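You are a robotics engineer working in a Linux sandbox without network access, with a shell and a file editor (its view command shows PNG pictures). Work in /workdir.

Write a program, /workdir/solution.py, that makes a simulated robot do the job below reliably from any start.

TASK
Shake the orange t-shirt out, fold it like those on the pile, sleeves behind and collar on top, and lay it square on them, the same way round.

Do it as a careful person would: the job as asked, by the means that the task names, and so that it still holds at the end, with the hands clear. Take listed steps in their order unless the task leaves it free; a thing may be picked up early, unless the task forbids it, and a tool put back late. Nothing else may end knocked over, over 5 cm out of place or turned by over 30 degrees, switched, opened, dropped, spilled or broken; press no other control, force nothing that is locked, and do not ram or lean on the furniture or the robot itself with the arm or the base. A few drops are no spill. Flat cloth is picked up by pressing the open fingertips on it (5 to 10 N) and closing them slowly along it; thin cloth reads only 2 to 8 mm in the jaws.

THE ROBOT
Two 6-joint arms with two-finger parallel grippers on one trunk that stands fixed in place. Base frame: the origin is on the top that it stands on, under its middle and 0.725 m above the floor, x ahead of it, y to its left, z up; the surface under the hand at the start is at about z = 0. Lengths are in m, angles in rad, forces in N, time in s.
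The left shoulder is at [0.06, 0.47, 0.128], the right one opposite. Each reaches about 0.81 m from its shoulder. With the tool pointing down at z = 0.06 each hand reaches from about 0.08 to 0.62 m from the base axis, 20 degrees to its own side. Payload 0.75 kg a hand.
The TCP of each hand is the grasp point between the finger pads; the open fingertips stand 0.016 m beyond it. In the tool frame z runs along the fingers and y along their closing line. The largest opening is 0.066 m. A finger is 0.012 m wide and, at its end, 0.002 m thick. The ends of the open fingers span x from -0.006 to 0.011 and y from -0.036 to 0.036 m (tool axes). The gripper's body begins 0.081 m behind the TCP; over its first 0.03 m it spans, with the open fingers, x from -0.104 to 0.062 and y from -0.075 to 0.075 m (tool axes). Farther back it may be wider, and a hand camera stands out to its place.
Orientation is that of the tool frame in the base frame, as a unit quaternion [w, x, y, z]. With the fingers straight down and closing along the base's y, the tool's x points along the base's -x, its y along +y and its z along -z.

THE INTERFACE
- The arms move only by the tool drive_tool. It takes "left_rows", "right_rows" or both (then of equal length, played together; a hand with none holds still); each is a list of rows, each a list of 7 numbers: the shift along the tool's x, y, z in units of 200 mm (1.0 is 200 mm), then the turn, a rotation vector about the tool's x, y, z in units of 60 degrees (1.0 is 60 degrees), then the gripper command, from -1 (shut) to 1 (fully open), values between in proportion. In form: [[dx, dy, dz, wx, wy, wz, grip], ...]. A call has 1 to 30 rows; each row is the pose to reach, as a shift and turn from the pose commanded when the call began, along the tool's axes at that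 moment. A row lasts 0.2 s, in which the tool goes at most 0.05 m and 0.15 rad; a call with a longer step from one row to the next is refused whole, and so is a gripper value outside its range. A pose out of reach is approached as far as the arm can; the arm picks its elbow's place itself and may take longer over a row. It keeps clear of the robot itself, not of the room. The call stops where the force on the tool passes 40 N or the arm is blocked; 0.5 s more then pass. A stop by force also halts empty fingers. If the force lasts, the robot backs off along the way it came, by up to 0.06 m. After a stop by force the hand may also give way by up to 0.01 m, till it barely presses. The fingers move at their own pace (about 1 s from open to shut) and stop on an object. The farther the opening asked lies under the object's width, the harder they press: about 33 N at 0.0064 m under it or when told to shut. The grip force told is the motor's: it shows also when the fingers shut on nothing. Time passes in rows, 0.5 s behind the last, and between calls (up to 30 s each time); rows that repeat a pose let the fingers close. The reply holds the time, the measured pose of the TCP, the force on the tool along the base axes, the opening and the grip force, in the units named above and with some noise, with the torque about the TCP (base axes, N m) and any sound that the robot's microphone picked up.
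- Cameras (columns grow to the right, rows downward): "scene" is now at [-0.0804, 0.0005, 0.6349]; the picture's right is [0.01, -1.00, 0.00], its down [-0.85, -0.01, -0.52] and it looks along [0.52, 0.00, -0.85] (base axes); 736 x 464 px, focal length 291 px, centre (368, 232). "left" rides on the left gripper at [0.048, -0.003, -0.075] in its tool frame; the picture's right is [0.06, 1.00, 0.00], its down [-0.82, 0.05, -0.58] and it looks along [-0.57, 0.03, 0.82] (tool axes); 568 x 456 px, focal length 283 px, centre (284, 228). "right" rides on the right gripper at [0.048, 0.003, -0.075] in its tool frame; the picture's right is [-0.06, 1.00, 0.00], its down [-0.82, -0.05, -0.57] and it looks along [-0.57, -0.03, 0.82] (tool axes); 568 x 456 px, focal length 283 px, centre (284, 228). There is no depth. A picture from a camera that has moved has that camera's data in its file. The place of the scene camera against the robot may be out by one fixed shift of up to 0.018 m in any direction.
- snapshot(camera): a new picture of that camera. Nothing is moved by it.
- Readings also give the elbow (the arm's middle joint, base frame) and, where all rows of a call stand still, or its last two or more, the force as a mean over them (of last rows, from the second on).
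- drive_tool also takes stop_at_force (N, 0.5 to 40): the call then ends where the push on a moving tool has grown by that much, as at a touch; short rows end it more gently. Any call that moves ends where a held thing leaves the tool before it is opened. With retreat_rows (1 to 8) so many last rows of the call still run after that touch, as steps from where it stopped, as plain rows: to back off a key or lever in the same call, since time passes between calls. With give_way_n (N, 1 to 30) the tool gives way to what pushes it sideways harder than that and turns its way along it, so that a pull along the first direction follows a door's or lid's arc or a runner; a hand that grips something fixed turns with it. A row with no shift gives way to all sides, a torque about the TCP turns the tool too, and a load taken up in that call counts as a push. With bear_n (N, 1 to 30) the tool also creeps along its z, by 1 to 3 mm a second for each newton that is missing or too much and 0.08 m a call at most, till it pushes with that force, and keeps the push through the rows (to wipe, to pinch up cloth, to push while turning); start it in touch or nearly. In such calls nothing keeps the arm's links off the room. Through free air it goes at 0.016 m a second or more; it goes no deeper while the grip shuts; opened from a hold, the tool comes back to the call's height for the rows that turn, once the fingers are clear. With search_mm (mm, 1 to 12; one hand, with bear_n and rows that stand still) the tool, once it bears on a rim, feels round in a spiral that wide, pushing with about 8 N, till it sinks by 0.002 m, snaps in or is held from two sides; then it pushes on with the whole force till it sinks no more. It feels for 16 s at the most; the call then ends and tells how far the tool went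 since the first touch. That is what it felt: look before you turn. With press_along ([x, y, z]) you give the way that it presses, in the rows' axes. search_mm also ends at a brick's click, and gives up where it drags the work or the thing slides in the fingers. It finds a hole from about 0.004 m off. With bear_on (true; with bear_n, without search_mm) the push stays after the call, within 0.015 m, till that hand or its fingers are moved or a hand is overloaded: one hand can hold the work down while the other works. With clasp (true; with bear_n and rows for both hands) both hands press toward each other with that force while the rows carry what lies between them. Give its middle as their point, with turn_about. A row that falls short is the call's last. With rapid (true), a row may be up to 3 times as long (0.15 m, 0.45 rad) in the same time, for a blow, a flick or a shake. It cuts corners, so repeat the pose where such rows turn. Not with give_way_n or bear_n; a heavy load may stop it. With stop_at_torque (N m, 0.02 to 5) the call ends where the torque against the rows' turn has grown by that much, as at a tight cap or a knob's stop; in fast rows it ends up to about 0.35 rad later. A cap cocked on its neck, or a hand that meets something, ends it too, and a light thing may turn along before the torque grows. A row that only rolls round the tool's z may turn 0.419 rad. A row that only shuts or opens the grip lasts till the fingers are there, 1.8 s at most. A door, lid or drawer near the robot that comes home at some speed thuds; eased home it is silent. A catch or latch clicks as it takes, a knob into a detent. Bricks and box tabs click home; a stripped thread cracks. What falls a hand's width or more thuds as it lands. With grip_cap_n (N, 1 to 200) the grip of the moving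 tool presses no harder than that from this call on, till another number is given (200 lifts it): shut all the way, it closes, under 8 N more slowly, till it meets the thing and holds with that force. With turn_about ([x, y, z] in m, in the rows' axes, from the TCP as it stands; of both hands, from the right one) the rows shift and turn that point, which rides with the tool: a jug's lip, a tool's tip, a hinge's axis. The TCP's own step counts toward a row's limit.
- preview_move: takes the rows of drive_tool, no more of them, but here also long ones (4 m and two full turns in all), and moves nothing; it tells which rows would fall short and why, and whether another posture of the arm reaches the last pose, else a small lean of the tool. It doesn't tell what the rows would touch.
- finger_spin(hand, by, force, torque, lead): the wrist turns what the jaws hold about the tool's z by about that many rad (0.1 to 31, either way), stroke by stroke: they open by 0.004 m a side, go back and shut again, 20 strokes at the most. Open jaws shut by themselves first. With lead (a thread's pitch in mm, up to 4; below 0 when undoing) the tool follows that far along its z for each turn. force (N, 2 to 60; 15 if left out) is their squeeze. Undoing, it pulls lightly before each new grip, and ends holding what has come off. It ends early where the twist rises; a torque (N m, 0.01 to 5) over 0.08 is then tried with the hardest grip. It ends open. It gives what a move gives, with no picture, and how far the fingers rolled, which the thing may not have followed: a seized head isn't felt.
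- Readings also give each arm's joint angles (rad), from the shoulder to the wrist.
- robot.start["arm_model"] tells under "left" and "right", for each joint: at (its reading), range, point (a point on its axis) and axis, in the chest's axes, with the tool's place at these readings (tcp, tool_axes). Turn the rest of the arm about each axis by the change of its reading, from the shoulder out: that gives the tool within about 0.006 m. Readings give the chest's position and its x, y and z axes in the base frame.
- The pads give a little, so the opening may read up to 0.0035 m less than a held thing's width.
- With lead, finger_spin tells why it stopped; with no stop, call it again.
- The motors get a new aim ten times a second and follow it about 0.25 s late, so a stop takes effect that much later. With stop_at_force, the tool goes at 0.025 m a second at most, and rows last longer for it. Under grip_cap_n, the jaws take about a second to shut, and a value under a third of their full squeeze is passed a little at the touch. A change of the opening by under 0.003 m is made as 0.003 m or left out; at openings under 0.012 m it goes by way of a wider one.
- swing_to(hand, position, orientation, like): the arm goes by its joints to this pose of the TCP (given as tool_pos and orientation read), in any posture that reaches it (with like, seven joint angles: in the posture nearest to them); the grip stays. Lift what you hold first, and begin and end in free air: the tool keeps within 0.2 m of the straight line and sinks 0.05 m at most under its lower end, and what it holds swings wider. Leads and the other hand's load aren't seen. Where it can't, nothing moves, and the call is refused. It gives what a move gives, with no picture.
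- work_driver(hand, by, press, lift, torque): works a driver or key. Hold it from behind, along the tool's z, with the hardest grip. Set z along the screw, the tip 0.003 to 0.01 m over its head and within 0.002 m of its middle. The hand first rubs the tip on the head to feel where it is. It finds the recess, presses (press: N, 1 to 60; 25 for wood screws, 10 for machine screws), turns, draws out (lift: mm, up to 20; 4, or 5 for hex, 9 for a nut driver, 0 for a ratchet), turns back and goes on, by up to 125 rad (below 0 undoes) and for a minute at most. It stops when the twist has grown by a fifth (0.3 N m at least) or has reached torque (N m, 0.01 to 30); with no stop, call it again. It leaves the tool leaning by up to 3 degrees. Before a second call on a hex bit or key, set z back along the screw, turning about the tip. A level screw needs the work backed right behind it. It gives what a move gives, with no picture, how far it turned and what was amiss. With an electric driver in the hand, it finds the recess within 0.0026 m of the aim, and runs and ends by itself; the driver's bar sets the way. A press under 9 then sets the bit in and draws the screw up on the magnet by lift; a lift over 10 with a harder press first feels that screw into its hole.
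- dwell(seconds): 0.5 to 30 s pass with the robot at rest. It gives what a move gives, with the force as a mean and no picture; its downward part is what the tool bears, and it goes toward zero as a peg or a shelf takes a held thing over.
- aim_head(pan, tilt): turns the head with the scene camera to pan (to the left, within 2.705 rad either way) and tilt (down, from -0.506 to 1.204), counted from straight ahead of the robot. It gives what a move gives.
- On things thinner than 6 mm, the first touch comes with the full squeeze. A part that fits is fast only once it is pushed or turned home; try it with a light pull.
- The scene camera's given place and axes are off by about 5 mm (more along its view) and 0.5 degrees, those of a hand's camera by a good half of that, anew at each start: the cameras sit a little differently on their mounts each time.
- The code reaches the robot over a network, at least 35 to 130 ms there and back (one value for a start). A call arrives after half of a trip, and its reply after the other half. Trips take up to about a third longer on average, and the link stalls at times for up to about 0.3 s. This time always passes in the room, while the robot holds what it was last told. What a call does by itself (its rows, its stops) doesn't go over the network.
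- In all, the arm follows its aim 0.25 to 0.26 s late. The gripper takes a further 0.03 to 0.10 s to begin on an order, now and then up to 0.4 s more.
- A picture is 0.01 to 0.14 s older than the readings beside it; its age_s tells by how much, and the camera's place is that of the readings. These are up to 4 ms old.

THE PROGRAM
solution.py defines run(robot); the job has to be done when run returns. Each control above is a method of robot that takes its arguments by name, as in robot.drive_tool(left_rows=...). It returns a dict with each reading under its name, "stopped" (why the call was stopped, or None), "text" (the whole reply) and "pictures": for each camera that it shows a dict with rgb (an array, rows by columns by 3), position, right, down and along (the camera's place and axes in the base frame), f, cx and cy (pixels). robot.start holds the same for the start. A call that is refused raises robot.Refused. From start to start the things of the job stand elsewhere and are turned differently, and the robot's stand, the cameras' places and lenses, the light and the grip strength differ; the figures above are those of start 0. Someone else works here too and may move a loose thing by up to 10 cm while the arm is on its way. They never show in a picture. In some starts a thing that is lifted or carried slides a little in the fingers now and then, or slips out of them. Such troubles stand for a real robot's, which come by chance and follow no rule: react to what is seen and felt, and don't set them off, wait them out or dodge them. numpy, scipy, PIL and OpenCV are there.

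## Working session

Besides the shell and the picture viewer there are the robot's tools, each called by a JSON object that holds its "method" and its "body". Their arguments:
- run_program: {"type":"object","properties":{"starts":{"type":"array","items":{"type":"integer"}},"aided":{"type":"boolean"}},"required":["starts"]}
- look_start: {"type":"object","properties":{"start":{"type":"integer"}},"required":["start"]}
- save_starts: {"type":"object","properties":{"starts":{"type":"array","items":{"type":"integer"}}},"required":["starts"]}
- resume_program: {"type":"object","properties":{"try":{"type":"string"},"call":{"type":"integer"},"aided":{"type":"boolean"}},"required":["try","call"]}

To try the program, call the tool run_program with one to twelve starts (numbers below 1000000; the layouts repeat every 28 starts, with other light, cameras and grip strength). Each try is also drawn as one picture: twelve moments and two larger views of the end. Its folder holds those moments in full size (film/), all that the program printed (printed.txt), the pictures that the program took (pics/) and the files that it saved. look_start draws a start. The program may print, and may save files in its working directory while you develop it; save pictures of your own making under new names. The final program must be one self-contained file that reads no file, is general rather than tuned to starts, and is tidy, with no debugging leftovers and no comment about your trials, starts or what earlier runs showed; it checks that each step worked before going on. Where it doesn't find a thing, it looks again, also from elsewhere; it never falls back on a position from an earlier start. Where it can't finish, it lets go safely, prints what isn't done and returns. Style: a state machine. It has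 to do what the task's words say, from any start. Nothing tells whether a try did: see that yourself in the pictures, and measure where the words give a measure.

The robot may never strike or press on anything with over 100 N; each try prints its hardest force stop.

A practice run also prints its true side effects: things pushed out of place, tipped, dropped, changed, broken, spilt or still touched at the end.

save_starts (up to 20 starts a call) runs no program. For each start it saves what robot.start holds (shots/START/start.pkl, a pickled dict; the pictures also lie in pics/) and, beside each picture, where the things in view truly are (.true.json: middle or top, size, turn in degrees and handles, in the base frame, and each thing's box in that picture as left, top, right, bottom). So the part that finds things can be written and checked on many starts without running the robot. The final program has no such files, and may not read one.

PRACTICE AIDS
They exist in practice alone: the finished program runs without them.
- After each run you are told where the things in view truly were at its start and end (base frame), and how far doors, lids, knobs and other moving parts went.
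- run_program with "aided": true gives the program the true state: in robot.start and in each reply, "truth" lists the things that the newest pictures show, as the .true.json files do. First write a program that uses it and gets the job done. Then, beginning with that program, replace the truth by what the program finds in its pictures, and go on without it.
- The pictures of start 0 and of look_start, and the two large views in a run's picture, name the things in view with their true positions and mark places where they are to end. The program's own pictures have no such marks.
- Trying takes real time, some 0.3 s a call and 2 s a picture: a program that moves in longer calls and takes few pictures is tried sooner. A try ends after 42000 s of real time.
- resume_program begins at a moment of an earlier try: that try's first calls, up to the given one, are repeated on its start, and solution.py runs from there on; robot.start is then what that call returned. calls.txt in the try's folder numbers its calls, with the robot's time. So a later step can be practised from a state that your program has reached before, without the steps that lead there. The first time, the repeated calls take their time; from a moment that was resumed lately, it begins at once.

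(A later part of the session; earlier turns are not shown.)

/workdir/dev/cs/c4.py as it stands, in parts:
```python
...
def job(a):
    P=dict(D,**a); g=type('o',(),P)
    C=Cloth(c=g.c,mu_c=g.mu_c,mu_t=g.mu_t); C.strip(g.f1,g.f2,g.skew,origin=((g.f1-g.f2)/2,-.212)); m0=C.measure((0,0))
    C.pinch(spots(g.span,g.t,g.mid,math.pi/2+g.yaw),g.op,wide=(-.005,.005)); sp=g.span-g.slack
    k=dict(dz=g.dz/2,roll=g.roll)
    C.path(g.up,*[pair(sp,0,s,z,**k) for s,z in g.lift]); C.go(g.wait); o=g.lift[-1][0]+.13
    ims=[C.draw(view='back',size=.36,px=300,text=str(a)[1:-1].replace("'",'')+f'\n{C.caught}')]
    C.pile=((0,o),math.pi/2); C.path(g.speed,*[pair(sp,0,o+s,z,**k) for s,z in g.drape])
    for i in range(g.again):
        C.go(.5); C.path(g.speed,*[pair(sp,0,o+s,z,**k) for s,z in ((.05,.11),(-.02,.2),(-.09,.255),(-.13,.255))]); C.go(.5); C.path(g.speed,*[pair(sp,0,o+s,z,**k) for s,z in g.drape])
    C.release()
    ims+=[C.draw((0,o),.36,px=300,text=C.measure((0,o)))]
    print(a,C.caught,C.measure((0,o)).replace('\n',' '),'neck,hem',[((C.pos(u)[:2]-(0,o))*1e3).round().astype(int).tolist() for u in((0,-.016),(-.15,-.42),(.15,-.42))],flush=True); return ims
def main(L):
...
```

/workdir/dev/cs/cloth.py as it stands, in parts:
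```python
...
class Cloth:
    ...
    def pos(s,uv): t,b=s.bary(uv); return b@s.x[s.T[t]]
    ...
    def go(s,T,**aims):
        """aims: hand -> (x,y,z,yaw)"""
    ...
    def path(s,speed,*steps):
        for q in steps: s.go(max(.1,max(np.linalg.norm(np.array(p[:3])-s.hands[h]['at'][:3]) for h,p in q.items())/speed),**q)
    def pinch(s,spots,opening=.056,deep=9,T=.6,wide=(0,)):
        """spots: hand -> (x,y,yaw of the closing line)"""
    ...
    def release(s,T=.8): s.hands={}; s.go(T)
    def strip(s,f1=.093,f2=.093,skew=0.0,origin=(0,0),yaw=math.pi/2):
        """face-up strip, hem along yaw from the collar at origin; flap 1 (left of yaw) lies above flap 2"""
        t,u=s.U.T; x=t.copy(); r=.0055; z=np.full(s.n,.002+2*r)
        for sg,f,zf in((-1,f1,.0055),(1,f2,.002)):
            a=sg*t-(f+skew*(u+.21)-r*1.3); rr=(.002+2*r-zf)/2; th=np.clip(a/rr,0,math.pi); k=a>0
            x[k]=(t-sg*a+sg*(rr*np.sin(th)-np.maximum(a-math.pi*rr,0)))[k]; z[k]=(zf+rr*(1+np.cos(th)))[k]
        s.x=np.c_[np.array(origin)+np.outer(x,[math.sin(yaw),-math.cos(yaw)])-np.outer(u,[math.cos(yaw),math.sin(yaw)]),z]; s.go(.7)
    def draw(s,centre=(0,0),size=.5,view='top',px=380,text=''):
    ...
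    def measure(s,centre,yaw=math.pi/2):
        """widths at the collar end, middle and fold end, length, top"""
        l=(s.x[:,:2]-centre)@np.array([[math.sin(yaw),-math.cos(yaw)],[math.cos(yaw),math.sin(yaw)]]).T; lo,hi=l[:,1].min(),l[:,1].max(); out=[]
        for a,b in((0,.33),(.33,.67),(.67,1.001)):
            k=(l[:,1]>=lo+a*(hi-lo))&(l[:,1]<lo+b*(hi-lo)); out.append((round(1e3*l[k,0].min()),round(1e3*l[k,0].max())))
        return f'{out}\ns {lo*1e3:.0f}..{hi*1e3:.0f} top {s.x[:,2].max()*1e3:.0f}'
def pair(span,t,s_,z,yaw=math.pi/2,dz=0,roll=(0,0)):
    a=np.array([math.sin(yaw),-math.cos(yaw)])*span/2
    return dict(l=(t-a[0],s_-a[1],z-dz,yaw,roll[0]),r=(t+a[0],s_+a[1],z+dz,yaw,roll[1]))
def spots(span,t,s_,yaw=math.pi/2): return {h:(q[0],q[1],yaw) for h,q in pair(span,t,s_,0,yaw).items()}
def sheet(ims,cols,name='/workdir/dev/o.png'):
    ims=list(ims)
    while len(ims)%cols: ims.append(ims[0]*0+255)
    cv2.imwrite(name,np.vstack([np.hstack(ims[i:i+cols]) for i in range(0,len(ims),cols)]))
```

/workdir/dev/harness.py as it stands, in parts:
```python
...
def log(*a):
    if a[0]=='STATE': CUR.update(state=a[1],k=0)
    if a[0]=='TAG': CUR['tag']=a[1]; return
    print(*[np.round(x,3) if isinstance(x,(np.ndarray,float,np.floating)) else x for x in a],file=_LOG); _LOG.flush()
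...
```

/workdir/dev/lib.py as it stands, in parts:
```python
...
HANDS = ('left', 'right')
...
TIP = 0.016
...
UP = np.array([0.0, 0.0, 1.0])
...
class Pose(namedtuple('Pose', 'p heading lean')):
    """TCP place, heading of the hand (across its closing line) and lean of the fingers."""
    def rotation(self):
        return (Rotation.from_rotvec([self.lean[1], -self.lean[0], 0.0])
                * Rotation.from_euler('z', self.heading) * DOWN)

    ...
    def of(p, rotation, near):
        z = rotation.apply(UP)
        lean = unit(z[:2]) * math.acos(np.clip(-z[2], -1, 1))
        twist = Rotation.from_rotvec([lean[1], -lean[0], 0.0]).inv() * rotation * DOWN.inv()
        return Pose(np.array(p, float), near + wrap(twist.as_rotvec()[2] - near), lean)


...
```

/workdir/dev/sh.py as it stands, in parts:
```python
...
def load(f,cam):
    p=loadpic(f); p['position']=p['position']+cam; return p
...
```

View /workdir/dev/o.png

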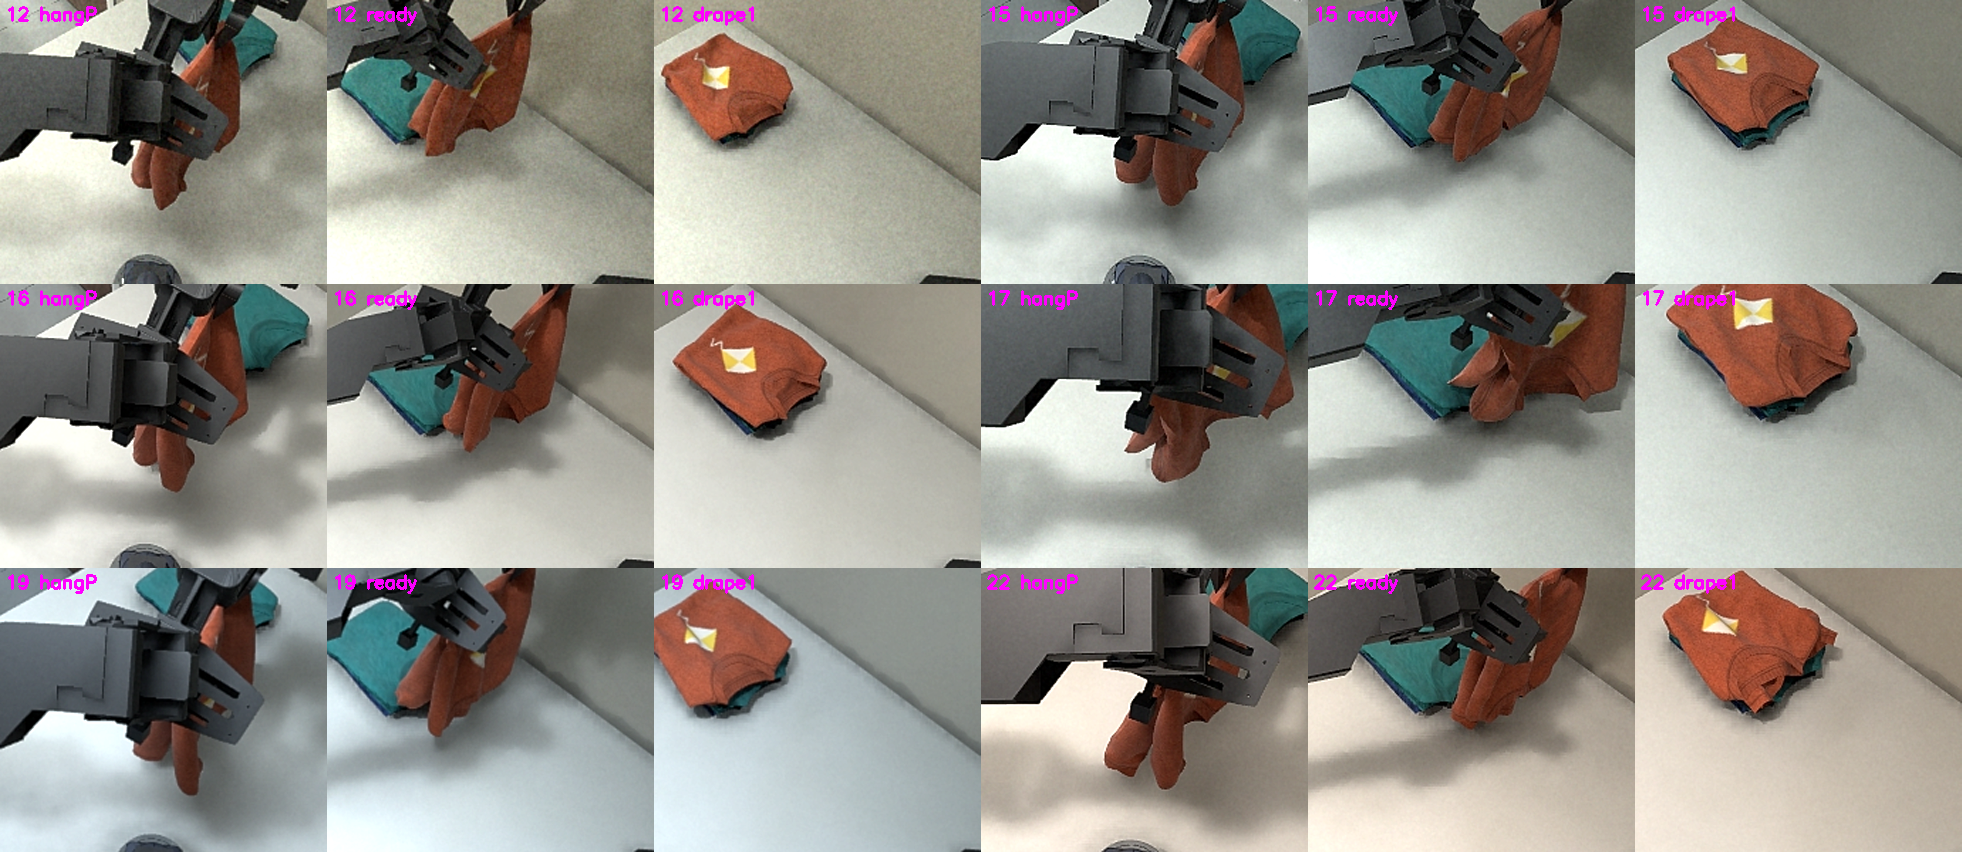

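```bash
cd /workdir/dev/cs; cat > c5.py <<'E'
from cloth import *
from multiprocessing import Pool
D=dict(c=.018,f=.09,span=.11,sp=-.05,op=.05,mu_c=.8,turn=.19,roll=(0,0))
def job(a):
    P=dict(D,**a); g=type('o',(),P)
    C=Cloth(c=g.c,mu_c=g.mu_c); C.strip(g.f,g.f,origin=(0,0))
    C.pinch(spots(g.span,0,-g.sp),g.op,wide=(-.005,.005)); sp=g.span; L=.424+g.sp-g.op/2; k=dict(roll=g.roll)
    C.path(.3,pair(sp,0,.1,.15,**k),pair(sp,0,.2,L+.06,**k)); C.go(1.2); o=.3
    ims=[C.draw((0,.2),view='back',size=.5,px=300,text=str(a)[1:-1].replace("'",'')+f'\n{C.caught}'),C.draw((0,.2),view='side',size=.5,px=300)]
    C.pile=((0,o),math.pi/2); e=-.114-g.sp+g.op/2; T=.042+.2+g.sp-g.op/2
    C.path(.18,*[pair(sp,0,o+s,z,**k) for s,z in ((-.1,L+.045),(-.02,L-.01),(.06,T+.07),(.14,T+.02),(.07,T-.02),(e+.05,.09),(e,.06))]); C.release()
    ims+=[C.draw((0,o),.36,px=300,text=C.measure((0,o)))]
    print(a,C.caught,C.measure((0,o)).replace('\n',' '),'neck,hem',[((C.pos(u)-(0,o,0))*1e3).round().astype(int).tolist() for u in((0,-.016),(-.15,-.42),(.15,-.42))],flush=True); return ims
with Pool(2) as p: sheet(sum(p.map(job,[{},dict(span=.13),dict(span=.09,sp=-.06),dict(c=.022),dict(sp=-.07),dict(c=.014)],1),[]),6)
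E
time python3 c5.py
```

```text
{'span': 0.13} [1, 1] [(-112, 143), (-108, 139), (-116, 153)] s -124..106 top 94 neck,hem [[-3, -32, 56], [-110, -64, 10], [107, -40, 5]]
{} [1, 1] [(-107, 139), (-98, 140), (-111, 143)] s -135..126 top 88 neck,hem [[-2, -31, 52], [-103, -57, 36], [97, -40, 17]]
{'c': 0.022} [1, 1] [(-114, 121), (-136, 117), (-165, 103)] s -140..135 top 98 neck,hem [[0, -28, 63], [-110, -58, 27], [118, -52, 22]]
{'span': 0.09, 'sp': -0.06} [1, 1] [(-75, 120), (-128, 134), (-157, 130)] s -143..128 top 83 neck,hem [[0, -18, 50], [-75, -52, 43], [96, -36, 29]]
{'c': 0.014} [1, 1] [(-108, 115), (-107, 124), (-107, 124)] s -108..130 top 79 neck,hem [[3, -29, 59], [-105, -76, 17], [102, -90, 34]]
{'sp': -0.07} [2, 2] [(-102, 131), (-119, 138), (-109, 142)] s -119..110 top 75 neck,hem [[0, -7, 49], [-80, -114, 42], [126, -78, 2]]
real	0m40.438s
user	1m19.028s
sys	0m0.235s
```

View /workdir/dev/o.png

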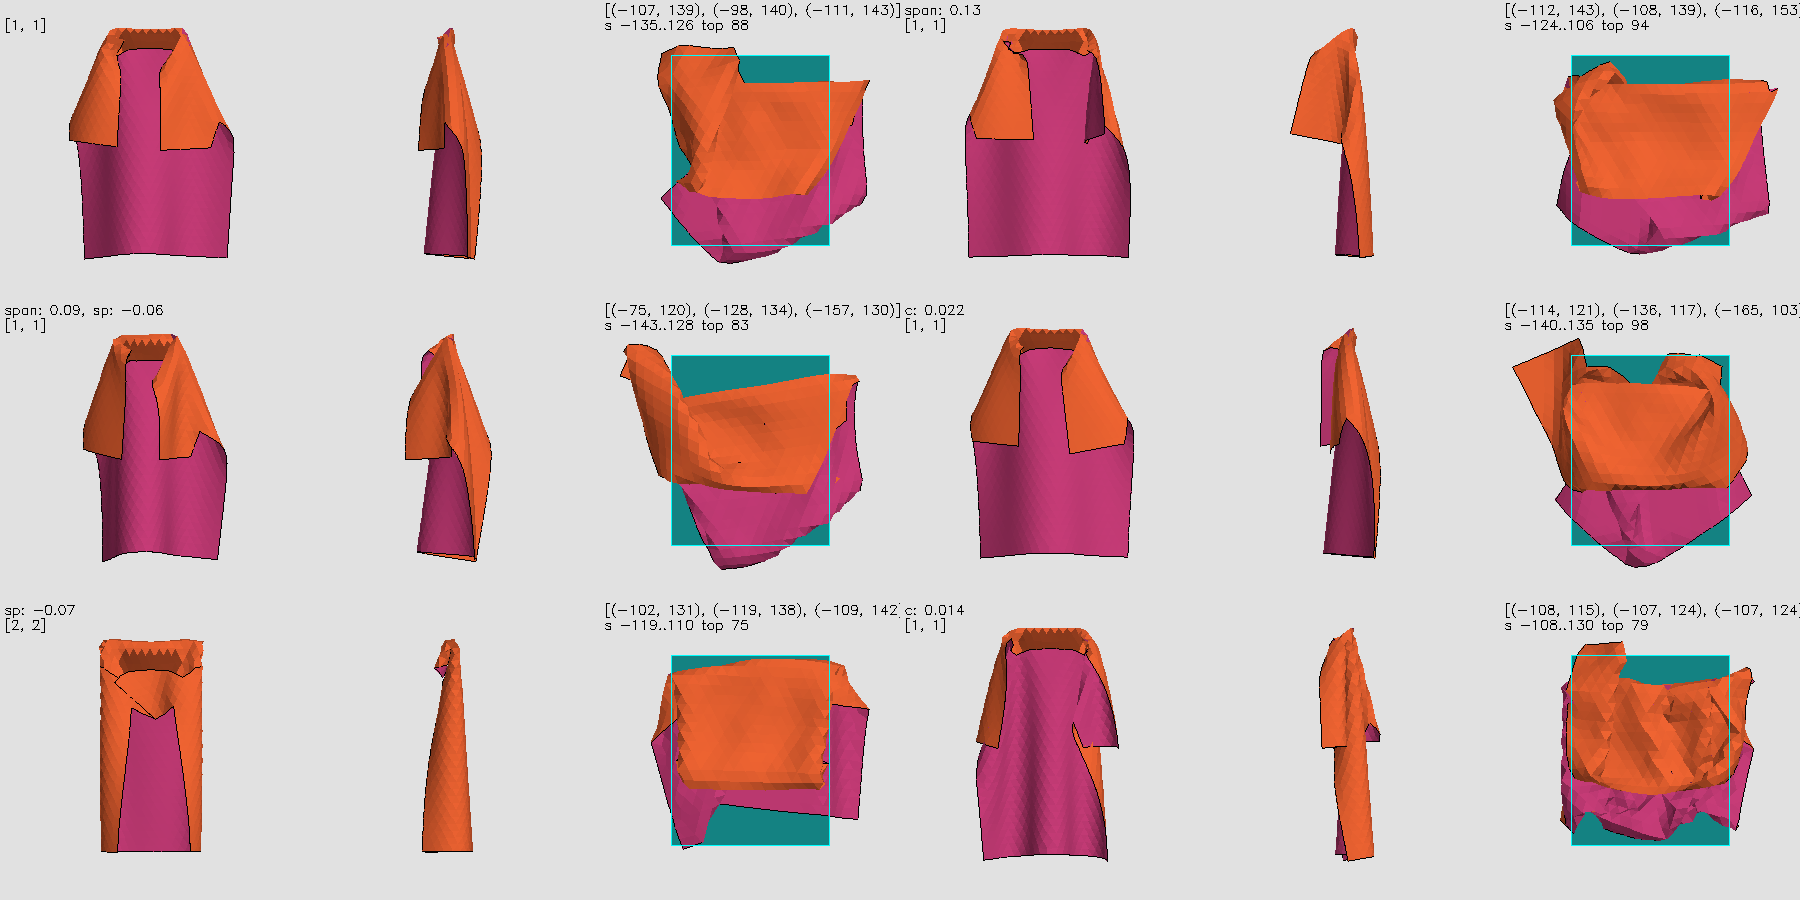

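```bash
cd /workdir/dev; cat > hang.py <<'E'
import pickle,numpy as np,math,sys,glob
exec(open('/workdir/dev/lib.py').read())
run=sys.argv[1]
for s in sorted(int(d.split('start')[1]) for d in glob.glob(f'/workdir/runs/{run}_start*')):
    rec=pickle.load(open(f'/workdir/runs/{run}_start{s}/rec.pkl','rb')); txt=open(f'/workdir/runs/{run}_start{s}/log.txt').read()
    if 'hangP' not in txt: continue
    k=max(i for i,r in enumerate(rec) if 'bear_n' in r[1]); print('==',s)
    k0=max(i for i,r in enumerate(rec[:k]) if r[0]=='snapshot')
    for i,r in list(enumerate(rec))[k0:]:
        if r[0]!='snapshot' or r[1]['camera']!='scene': continue
        q=rec[k][3] if i==k0 else r[3]
        if q['left_width']>.015: continue
        P={h:Pose.of(q[h+'_tool_pos'],Rotation.from_quat(np.roll(q[h+'_orientation'],-1)),0) for h in HANDS}
        T={h:q.p+TIP*q.rotation().apply(UP) for h,q in P.items()}; c=(T['left']+T['right'])/2
        a=math.radians(64 if c[0]<.3 else 46); A=np.array([[math.sin(a),-math.cos(a),0],[math.cos(a),math.sin(a),0],[0,0,1]])
        o=[x for x in (r[3].get('truth') or []) if 'orange' in x['name']][0]; l=lambda p:(1e3*A@(np.array(p)-(c[0],c[1],0))).round().astype(int).tolist()
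        print('  z',round(c[2]*1e3),'R-L',(1e3*A@(T['right']-T['left'])).round().astype(int).tolist(),'neck',l(o['neck']),'B,A',*map(l,o['own_corners'][:2]),'C,D',*map(l,o['own_corners'][2:]),'top',o['top_z'])
E
python3 hang.py 018
```

```text
== 12
  z 4 R-L [97, 8, -6] neck [-7, -213, 2] B,A [29, 199, 1] [-54, 197, 4] C,D [59, -127, 9] [-41, -116, 1] top 0.026Traceback (most recent call last):
  File "/workdir/dev/hang.py", line 12, in <module>
    if q['left_width']>.015: continue
       ~^^^^^^^^^^^^^^
KeyError: 'left_width'
```

```bash
cd /workdir; ls; ls dev; ls runs | tail -20; wc -l dev/*.py solution.py
```

```text
dev
pics
runs
shots
solution.py
start0
base0.py
build.sh
carve.py
cs
dry.py
e1.py
e2.py
e3.py
e4.py
e5.py
e6.py
e7.py
endm.py
fake.py
fitting.py
fitting_013.py
fr.py
hang.py
harness.py
ids.py
job.py
job_015.py
job_016.py
job_017.py
kin.py
lib.py
lib_013.py
lib_015.py
lib_016.py
mont.py
o.png
o1.png
o2.png
see.py
sh.py
sheet.py
sheet0.png
sheet1.png
t1.py
t10.py
t2.py
t3.py
t4.py
t5.py
t6.py
t7.py
t8.py
t9.py
util.py
variants.py
017_start2
017_start3
017_start4
017_start5
017_start6
017_start7
017_start8
017_start9
018_start12
018_start13
018_start14
018_start15
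018_start16
018_start17
018_start18
018_start19
018_start20
018_start21
018_start22
018_start23
    95 dev/base0.py
    26 dev/carve.py
    44 dev/dry.py
    17 dev/e1.py
    32 dev/e2.py
    58 dev/e3.py
    35 dev/e4.py
    81 dev/e5.py
   168 dev/e6.py
   141 dev/e7.py
    13 dev/endm.py
    60 dev/fake.py
    81 dev/fitting.py
    66 dev/fitting_013.py
    32 dev/fr.py
    17 dev/hang.py
    34 dev/harness.py
     4 dev/ids.py
   322 dev/job.py
   325 dev/job_015.py
   319 dev/job_016.py
   350 dev/job_017.py
    24 dev/kin.py
   307 dev/lib.py
   249 dev/lib_013.py
   308 dev/lib_015.py
   308 dev/lib_016.py
    16 dev/mont.py
    72 dev/see.py
    36 dev/sh.py
    14 dev/sheet.py
    16 dev/t1.py
    15 dev/t10.py
    12 dev/t2.py
    14 dev/t3.py
    15 dev/t4.py
     5 dev/t5.py
    24 dev/t6.py
    12 dev/t7.py
    23 dev/t8.py
    21 dev/t9.py
    31 dev/util.py
     4 dev/variants.py
   824 solution.py
  4670 total
```

```bash
cd /workdir/dev; cat job.py
```

```text
# ---------------------------------------------------------------- the job

R = math.radians
SHOULDER_HOLD = 0.095   # the holds for the side fold lie this far from the shirt's middle
HEM_HOLD = 0.074
SLEEVE_SPAN = 0.445     # spans between the fingertips that leave the cloth just taut
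DIAGONAL_SPAN = 0.384
HELD_LENGTH = 0.359
LAY_LINE = R(70)        # bearings of the line between the hands
FOLD_LINE = R(62)
STRIP_MIDDLE = np.array([0.218, -0.018])
ALIKE = (0.0, -math.pi)    # the twist that has both hands face the same way, so that they fit close together
PARKED = {h: pose_for(h, [0.2, SIDE[h] * 0.4, 0.24]) for h in HANDS}
MOST_TROUBLES = V.get('troubles', 6)


def far_tip(points, way, radius):
    """A spot just inside the cloth's farthest corner along a way."""
    if not len(points):
        raise Trouble('the shirt is not in view')
    tip = points[np.argmax(points @ way)]
    return points[np.linalg.norm(points - tip, axis=1) < radius].mean(0)


def pinch_pose(hand, xy, heading=None):
    return pose_for(hand, at(xy, TIP + 0.009), heading, level=True)


def abreast(frame, span, s, z, inward, lean=0.0):
    """Both hands side by side across a frame, their jaws closing along it."""
    leans = np.outer(np.broadcast_to(lean, 2), direction(frame.yaw))
    return stretched(frame.xy(0, s), frame.yaw + math.pi / 2, span, z, inward, leans, ALIKE)


class Job:
    """The state machine: each state does one step, checks it and returns the next state."""

    def __init__(self, robot):
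        self.robot = robot
        self.arms = Arms(robot)
        self.camera_shift = None
        self.pile = None
        self.holder = V.get('first', 'left')
        self.front_up = False

    # ---- tools of the states

    def look(self):
        picture = self.robot.snapshot(camera='scene')['pictures']['scene']
        if self.camera_shift is None:
            self.camera_shift = camera_error(picture)
            log('CAM', self.camera_shift)  #dev
        return View(dict(picture, position=picture['position'] + self.camera_shift))

    def pile_gap(self, xy):
        beyond = abs(self.pile.frame.local(xy)) - (self.pile.width / 2, self.pile.length / 2)
        return np.linalg.norm(np.maximum(beyond, 0), axis=-1)

    def take(self, poses, opening=0.04, force=6.0):
        """Pinches the cloth up at these poses and makes sure that each hand holds it."""
        arms = self.arms
        if any(self.pile_gap(q.p) < 0.022 for q in poses.values()):
            raise Trouble('the spot to pinch is too near the pile')
        arms.move(speed=0.45, opening=dict.fromkeys(poses, opening),
                  **{h: [arms.raised(h, 0.07 * (arms.pose[h].p[2] < 0.09)), q.moved(0.06 * UP)] for h, q in poses.items()})
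        arms.move(speed=0.2, **poses)
        arms.pinch(list(poses), force)
        for hand, pose in poses.items():
            for _ in range(2):
                log('PINCH', hand, pose.p, arms.measured(hand).p, arms.width(hand))  #dev
                if not arms.holds(hand):
                    arms.move(speed=0.2, opening={hand: opening + 0.008}, **{hand: [pose.moved(0.02 * UP)] * 5 + [pose]})
                    arms.pinch([hand], 8.0)
                else: break  #dev
        self.expect_hold(*poses)

    def expect_hold(self, *hands):
        for hand in hands:
            if not self.arms.holds(hand):
                raise Trouble(f'the {hand} hand holds nothing')

    def let_go(self, *hands, opening=0.03, shift=(0.0, 0.0), to=PARKED):
        arms = self.arms
        arms.move(speed=0.4, opening=dict.fromkeys(hands, opening), jaws_first=True,
                  **{h: [arms.raised(h, 0.012, shift), arms.raised(h, 0.1, shift), to[h]] for h in hands})

    def shake_out(self, poses, times, stroke=-0.1 * UP):
        """Lifts the shirt to these poses and shakes it."""
        rise = 0.11 * min(self.arms.pose[h].p[2] < 0.2 for h in poses)
        self.arms.move(speed=0.4, **through({h: self.arms.raised(h, rise) for h in poses}, poses))
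        self.arms.shake(list(poses), stroke, times)
        self.expect_hold(*poses)

    def lay_away(self, span, twist=(0.0, 0.0)):
        """Shakes the shirt out and draws it away from the robot, so that its lower part lies flat."""
        def line(out, z, inward):
            middle = Frame(np.zeros(2), LAY_LINE).xy(out, 0.09)
            return stretched(middle, LAY_LINE, span, z, inward, twist=twist)

        self.shake_out(line(0.24, 0.44, 0.45), 2)
        self.peek('hangA')  #dev
        self.arms.move(speed=0.3, **line(0.085, 0.365, 0.45))
        self.arms.move(speed=0.24, **through(line(0.085, 0.325, 0.4), line(0.17, 0.275, 0.35),
                                             line(0.28, 0.19, 0.3), line(0.4, 0.09, 0.2)))
        self.expect_hold(*HANDS)

    def find_shoulder(self, shape, yaw):
        """The near shoulder's pinch spot on the fold line; also notes which face is up."""
        shoulder = shape.match(SHOULDER_LINE, yaw, R(35))
        self.front_up = shape.shows_print(shoulder.frame)
        log('SHOULDER', shoulder.quality, math.degrees(shoulder.frame.yaw), shoulder.frame.origin, self.front_up)  #dev
        if shoulder.quality < 0.5:
            raise Trouble('no shoulder lies flat')
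        way = direction(shoulder.frame.yaw)
        return shape.edge(shoulder.frame.xy(SHOULDER_HOLD, -0.12), way) - 0.026 * way, shoulder.frame

    def find_hem(self, shape, yaw, near):
        """The hem's pinch spot on the fold line."""
        corner = shape.match(CORNER_LINE, yaw, R(22), near=near, within=0.09)
        log('HEM', corner.quality, math.degrees(corner.frame.yaw), corner.frame.xy(HEM))  #dev
        if corner.quality < 0.8:
            raise Trouble('no corner of the hem lies flat')
        way = direction(corner.frame.yaw)
        return shape.edge(corner.frame.xy(HEM_HOLD, -0.35), -way) + 0.027 * way, corner.frame

    # ---- states

    def survey(self):
        self.arms.reading.update(self.robot.aim_head(pan=0.1, tilt=1.08))
        self.pile = find_pile(self.look())
        if self.pile is None:
            raise Trouble('the pile is not in view')
        return self.pick_up

    def pick_up(self):
        """Takes the shirt by its middle, however it lies."""
        arms, hand = self.arms, self.holder
        middle = self.look().cloth_points(0.04).mean(0)
        arms.move(speed=0.55, opening={hand: 0.042}, **{hand: pose_for(hand, at(middle, 0.13)), OTHER[hand]: PARKED[OTHER[hand]]})
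        arms.move(**{hand: pose_for(hand, at(middle, 0.058))})
        arms.set_jaws(0.0, hand)
        if not arms.holds(hand):
            self.take({hand: pinch_pose(hand, middle)})
        return self.find_tips

    def find_tips(self):
        """Twice lets the shirt hang, lays it out in a line and takes its far end with the free hand."""
        arms = self.arms
        for hand, height in ((self.holder, 0.42), (OTHER[self.holder], 0.58)):
            free, side = OTHER[hand], SIDE[hand]
            arms.move(speed=0.45, opening={free: 0.04}, jaws_first=True,
                      **{hand: [arms.raised(hand, 0.12), pose_for(hand, [0.21, -side * 0.04, height])],
                         free: [arms.raised(free, 0.1 * (arms.pose[free].p[2] < 0.15), (0.0, -0.08 * side)), PARKED[free]]})
            arms.shake([hand], -0.12 * UP, 2)
            length = self.look().hanging_length(arms.measured(hand).p)
            log('LENGTH', length)  #dev
            if length == 0:
                arms.set_jaws(0.04, hand)
            self.expect_hold(hand)
            arms.move(speed=0.3, **{hand: [pose_for(hand, [0.21, -side * 0.06, min(height, length + 0.03)]),
                                           pose_for(hand, [0.21, side * 0.27, np.clip(length - 0.22, 0.06, height - 0.245)])]})
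            self.take({free: pinch_pose(free, far_tip(self.look().cloth_points(), [0, -side], 0.03))})
        return self.spread

    def spread(self):
        """Shakes the shirt out between its two tips and lays it down to see what they are."""
        self.arms.move(speed=0.4, **stretched([0.3, 0.085], R(90), 0.44, 0.39, 0.6))
        self.arms.shake(HANDS, -0.12 * UP, 2)
        self.peek('hang2')  #dev
        self.arms.move(speed=0.3, **through(stretched([0.42, 0.125], R(95), 0.434, 0.327, 0.6),
                                            stretched([0.16, 0.085], R(91), 0.41, 0.115, 0.4),
                                            stretched([0.145, 0.085], R(89), 0.42, 0.025, 0.3)))
        self.expect_hold(*HANDS)
        out, across = (self.look().cloth_points() - (0.145, 0.085)).T
        left, right = (np.max(out[abs(across - k) < 0.02], initial=0.0) for k in (0.105, -0.105))
        log('SPREAD', left, right)  #dev
        if min(left, right) > 0.235:
            return self.lay_by_sleeves
        return self.take_sleeve if left > right else self.take_collar

    def take_sleeve(self):
        """The right hand has a sleeve and the left the hem: the left changes to the other sleeve."""
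        self.let_go('left', opening=0.035)
        cuff = far_tip(self.look().cloth_points(), direction(R(28)), 0.045)
        self.take({'left': pinch_pose('left', cuff, R(-75))})
        return self.lay_by_sleeves

    def take_collar(self):
        """The left hand has the sleeve: a new hold at the collar brings the tips the other way round."""
        self.let_go(*HANDS, opening=0.035)
        collar = Silhouette(self.look()).edge([0.145, 0.11], [1.0, 0.0]) - (0.03, 0.0)
        self.holder = 'right'
        self.take({'right': pinch_pose('right', collar)})
        return self.find_tips

    def lay_by_sleeves(self):
        """Lays the hem out flat; the left hand changes from its sleeve to the hem."""
        span = min(SLEEVE_SPAN, self.arms.span() + 0.04)

        def line(out, z, inward):
            return stretched((0.41, 0.17) + out * direction(R(10)), R(100), span, z, inward)

        self.shake_out(line(-0.05, 0.41, 0.6), 2)
        self.arms.move(speed=0.3, **through(line(0.02, 0.325, 0.5), line(-0.09, 0.285, 0.4), line(-0.26, 0.165, 0.1)))
        self.expect_hold(*HANDS)
        self.arms.move(speed=0.45, opening={'left': 0.04}, jaws_first=True, left=pose_for('left', [0.14, 0.32, 0.28]))
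        hem, frame = self.find_hem(Silhouette(self.look()), R(200), near=(0.31, 0.25))
        self.take({'left': pinch_pose('left', hem, frame.yaw - 2 * math.pi)})
        return self.lay_by_diagonal

    def lay_by_diagonal(self):
        """Lays the collar out flat; the right hand changes from its sleeve to the far shoulder."""
        span = min(DIAGONAL_SPAN, self.arms.span())
        twist = (R(-45), 0.0)
        middle = Frame(np.zeros(2), LAY_LINE).xy(0.24, 0.15)
        self.shake_out(stretched(middle, LAY_LINE, 0.61 * span, 0.42, (0.3, 0.7), twist=twist, rise=0.71 * span), 3)
        self.lay_away(span, twist)
        self.let_go('right', opening=0.04, to={'right': pose_for('right', [0.22, -0.28, 0.2], R(45))})
        shoulder, frame = self.find_shoulder(Silhouette(self.look()), LAY_LINE + R(135))
        self.take({'right': pinch_pose('right', shoulder, frame.yaw - math.pi)})
        return self.fold_sides

    def fold_sides(self):
        """Held along one fold line, the shirt is laid there and back, which puts both sides under it."""
        back = direction(FOLD_LINE + math.pi / 2) * (1 if self.front_up else -1)

        def line(near, z, inward=0.3, lean=0.0, rise=0.0):
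            leans = -lean * np.outer((0.35, 0.25), back)
            return stretched(STRIP_MIDDLE + near * back, FOLD_LINE, HELD_LENGTH, z, inward, leans, rise=rise)

        self.shake_out(stretched(STRIP_MIDDLE + (0.06, 0.06), FOLD_LINE, HELD_LENGTH, 0.44, 0.45), 3)
        turn = V.get('turnz', 0.2)
        self.arms.move(speed=0.3, **line(0.075, 0.365, 0.4))
        self.arms.move(speed=0.2, **through(line(0.075, 0.335, 0.4), line(0.02, 0.3), line(-0.06, turn + 0.048, rise=-0.005),
                                            line(-0.135, turn, rise=-0.008)))
        self.arms.move(speed=0.2, **through(line(-0.07, turn - 0.03, lean=0.4), line(-0.02, 0.09, (0.1, 0.3), 0.9),
                                            line(0.025, 0.042, (0.1, 0.3), 1.0), line(0.08, 0.02, (0.1, 0.3), 1.0)))
        self.expect_hold(*HANDS)
        self.peek('held')  #dev
        self.let_go(*HANDS, opening=0.024, shift=0.018 * back)
        return self.take_strip

    def take_strip(self):
        """Pinches the strip at its middle, through both of the sides that lie under it."""
        view = self.look()
        self.pile = find_pile(view) or self.pile
        shape = Silhouette(view)
        strip = shape.band(Frame(STRIP_MIDDLE, FOLD_LINE), 0.15)
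        log('STRIP', strip.frame.origin, math.degrees(strip.frame.yaw), *strip[1:])  #dev
        spot = Frame(strip.frame.xy(0, V['mid']), strip.frame.yaw)
        self.span = np.clip(np.median(strip.widths) - 2 * V['inset'], 0.07, 0.11)
        self.take(abreast(spot, self.span, 0.0, 0.012, V['leans']), V['open'])
        for _ in range(2):
            thin = [h for h in HANDS if self.arms.width(h) < 0.0048]
            if not thin:
                break
            log('THIN', thin)  #dev
            self.arms.move(speed=0.2, opening=dict.fromkeys(HANDS, V['open']), jaws_first=True, **abreast(spot, self.span, 0.0, 0.04, V['leans']))
            spot = Frame(spot.xy(-0.006 * sum(SIDE[h] for h in thin), 0), spot.yaw)
            self.span += 0.012 * len(thin)
            self.take(abreast(spot, self.span, 0.0, 0.012, V['leans']), V['open'])
        self.arms.move(speed=0.24, **abreast(spot, self.span, 0.0, 0.265, V['leans']))
        self.peek('hangP')  #dev
        self.aim = Frame(self.pile.frame.xy(0, -0.003), self.pile.frame.yaw + R(1))
        self.drapes = 0
        return self.drape

    def over(self, s, z, lean=0.0):
        return abreast(self.aim, self.span, s, z, (0.7, -0.05), lean)

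    def drape(self):
        """Draws the two hanging halves over the pile, from its near end to its far one."""
        self.arms.move(speed=0.2, **through(self.over(-0.115, 0.265), self.over(-0.125, 0.245)))
        if not self.drapes: self.peek('ready')  #dev
        lean = V['lean3']
        self.arms.move(speed=0.16, **through(self.over(-0.025, 0.155, 0.4 * lean), self.over(0.045, 0.1, 0.8 * lean), self.over(0.1, 0.066, lean)))
        self.expect_hold(*HANDS)
        self.drapes += 1
        pile = self.pile.frame
        packet = Silhouette(self.look(), 0.053).band(pile, 0.065)
        collar = pile.local(packet.frame.xy(0, -packet.length / 2))
        log('PACKET', collar, math.degrees(packet.frame.yaw - pile.yaw), *packet[1:], [self.arms.width(h) for h in HANDS])  #dev
        if self.drapes <= V['again']:
            self.arms.move(speed=0.2, **through(self.over(0.06, 0.115, 0.8 * lean), self.over(-0.01, 0.2, 0.4 * lean), self.over(-0.085, 0.26)))
            shift = np.clip(pile.local(packet.frame.xy(0, 0.114 - packet.length / 2)), -0.02, 0.02) * (1.0, 0.5)
            self.aim = Frame(self.aim.xy(-shift), self.aim.yaw - np.clip(packet.frame.yaw - pile.yaw, -0.1, 0.1))
            return self.drape
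        self.let_go(*HANDS, opening=V['free'], shift=V['wipe'] * direction(pile.yaw))
        packet = Silhouette(self.look(), 0.053).band(pile, 0.08)
        log('FINAL', pile.local(packet.frame.origin), math.degrees(packet.frame.yaw - pile.yaw), *packet[1:])  #dev
        self.arms.move(speed=0.5, opening={'left': 0.066}, left=pose_for('left', at(pile.xy(-0.21, 0.03), 0.09), R(-45), lean=0.55 * direction(R(-45)))); self.robot.snapshot(camera='left')  #dev
        return None

    def recover(self):
        """Goes on from whatever hold is left, or picks the shirt up anew."""
        holding = [h for h in HANDS if self.arms.holds(h)]
        if holding:
            self.holder = holding[-1]
            return self.find_tips
        self.let_go(*HANDS, opening=0.04)
        self.holder = 'left'
        return self.pick_up

    def peek(self, tag): log('TAG', tag); self.robot.snapshot(camera='scene')  #dev


def run(robot):
    robot = dev_start(robot)  #dev
    job = Job(robot)
    robot.arms = job.arms  #dev
    state, troubles = job.survey, 0
    while state:
        log('STATE', state.__name__)  #dev
        try:
            state = state()
        except (Trouble, robot.Refused) as trouble:
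            print(f'{state.__name__}: {trouble}')
            log('TROUBLE', trouble); job.peek('trouble')  #dev
            troubles += 1
            state = job.recover if troubles <= V.get('troubles', 1) and job.arms.reading['clock'] < 110 else None
```

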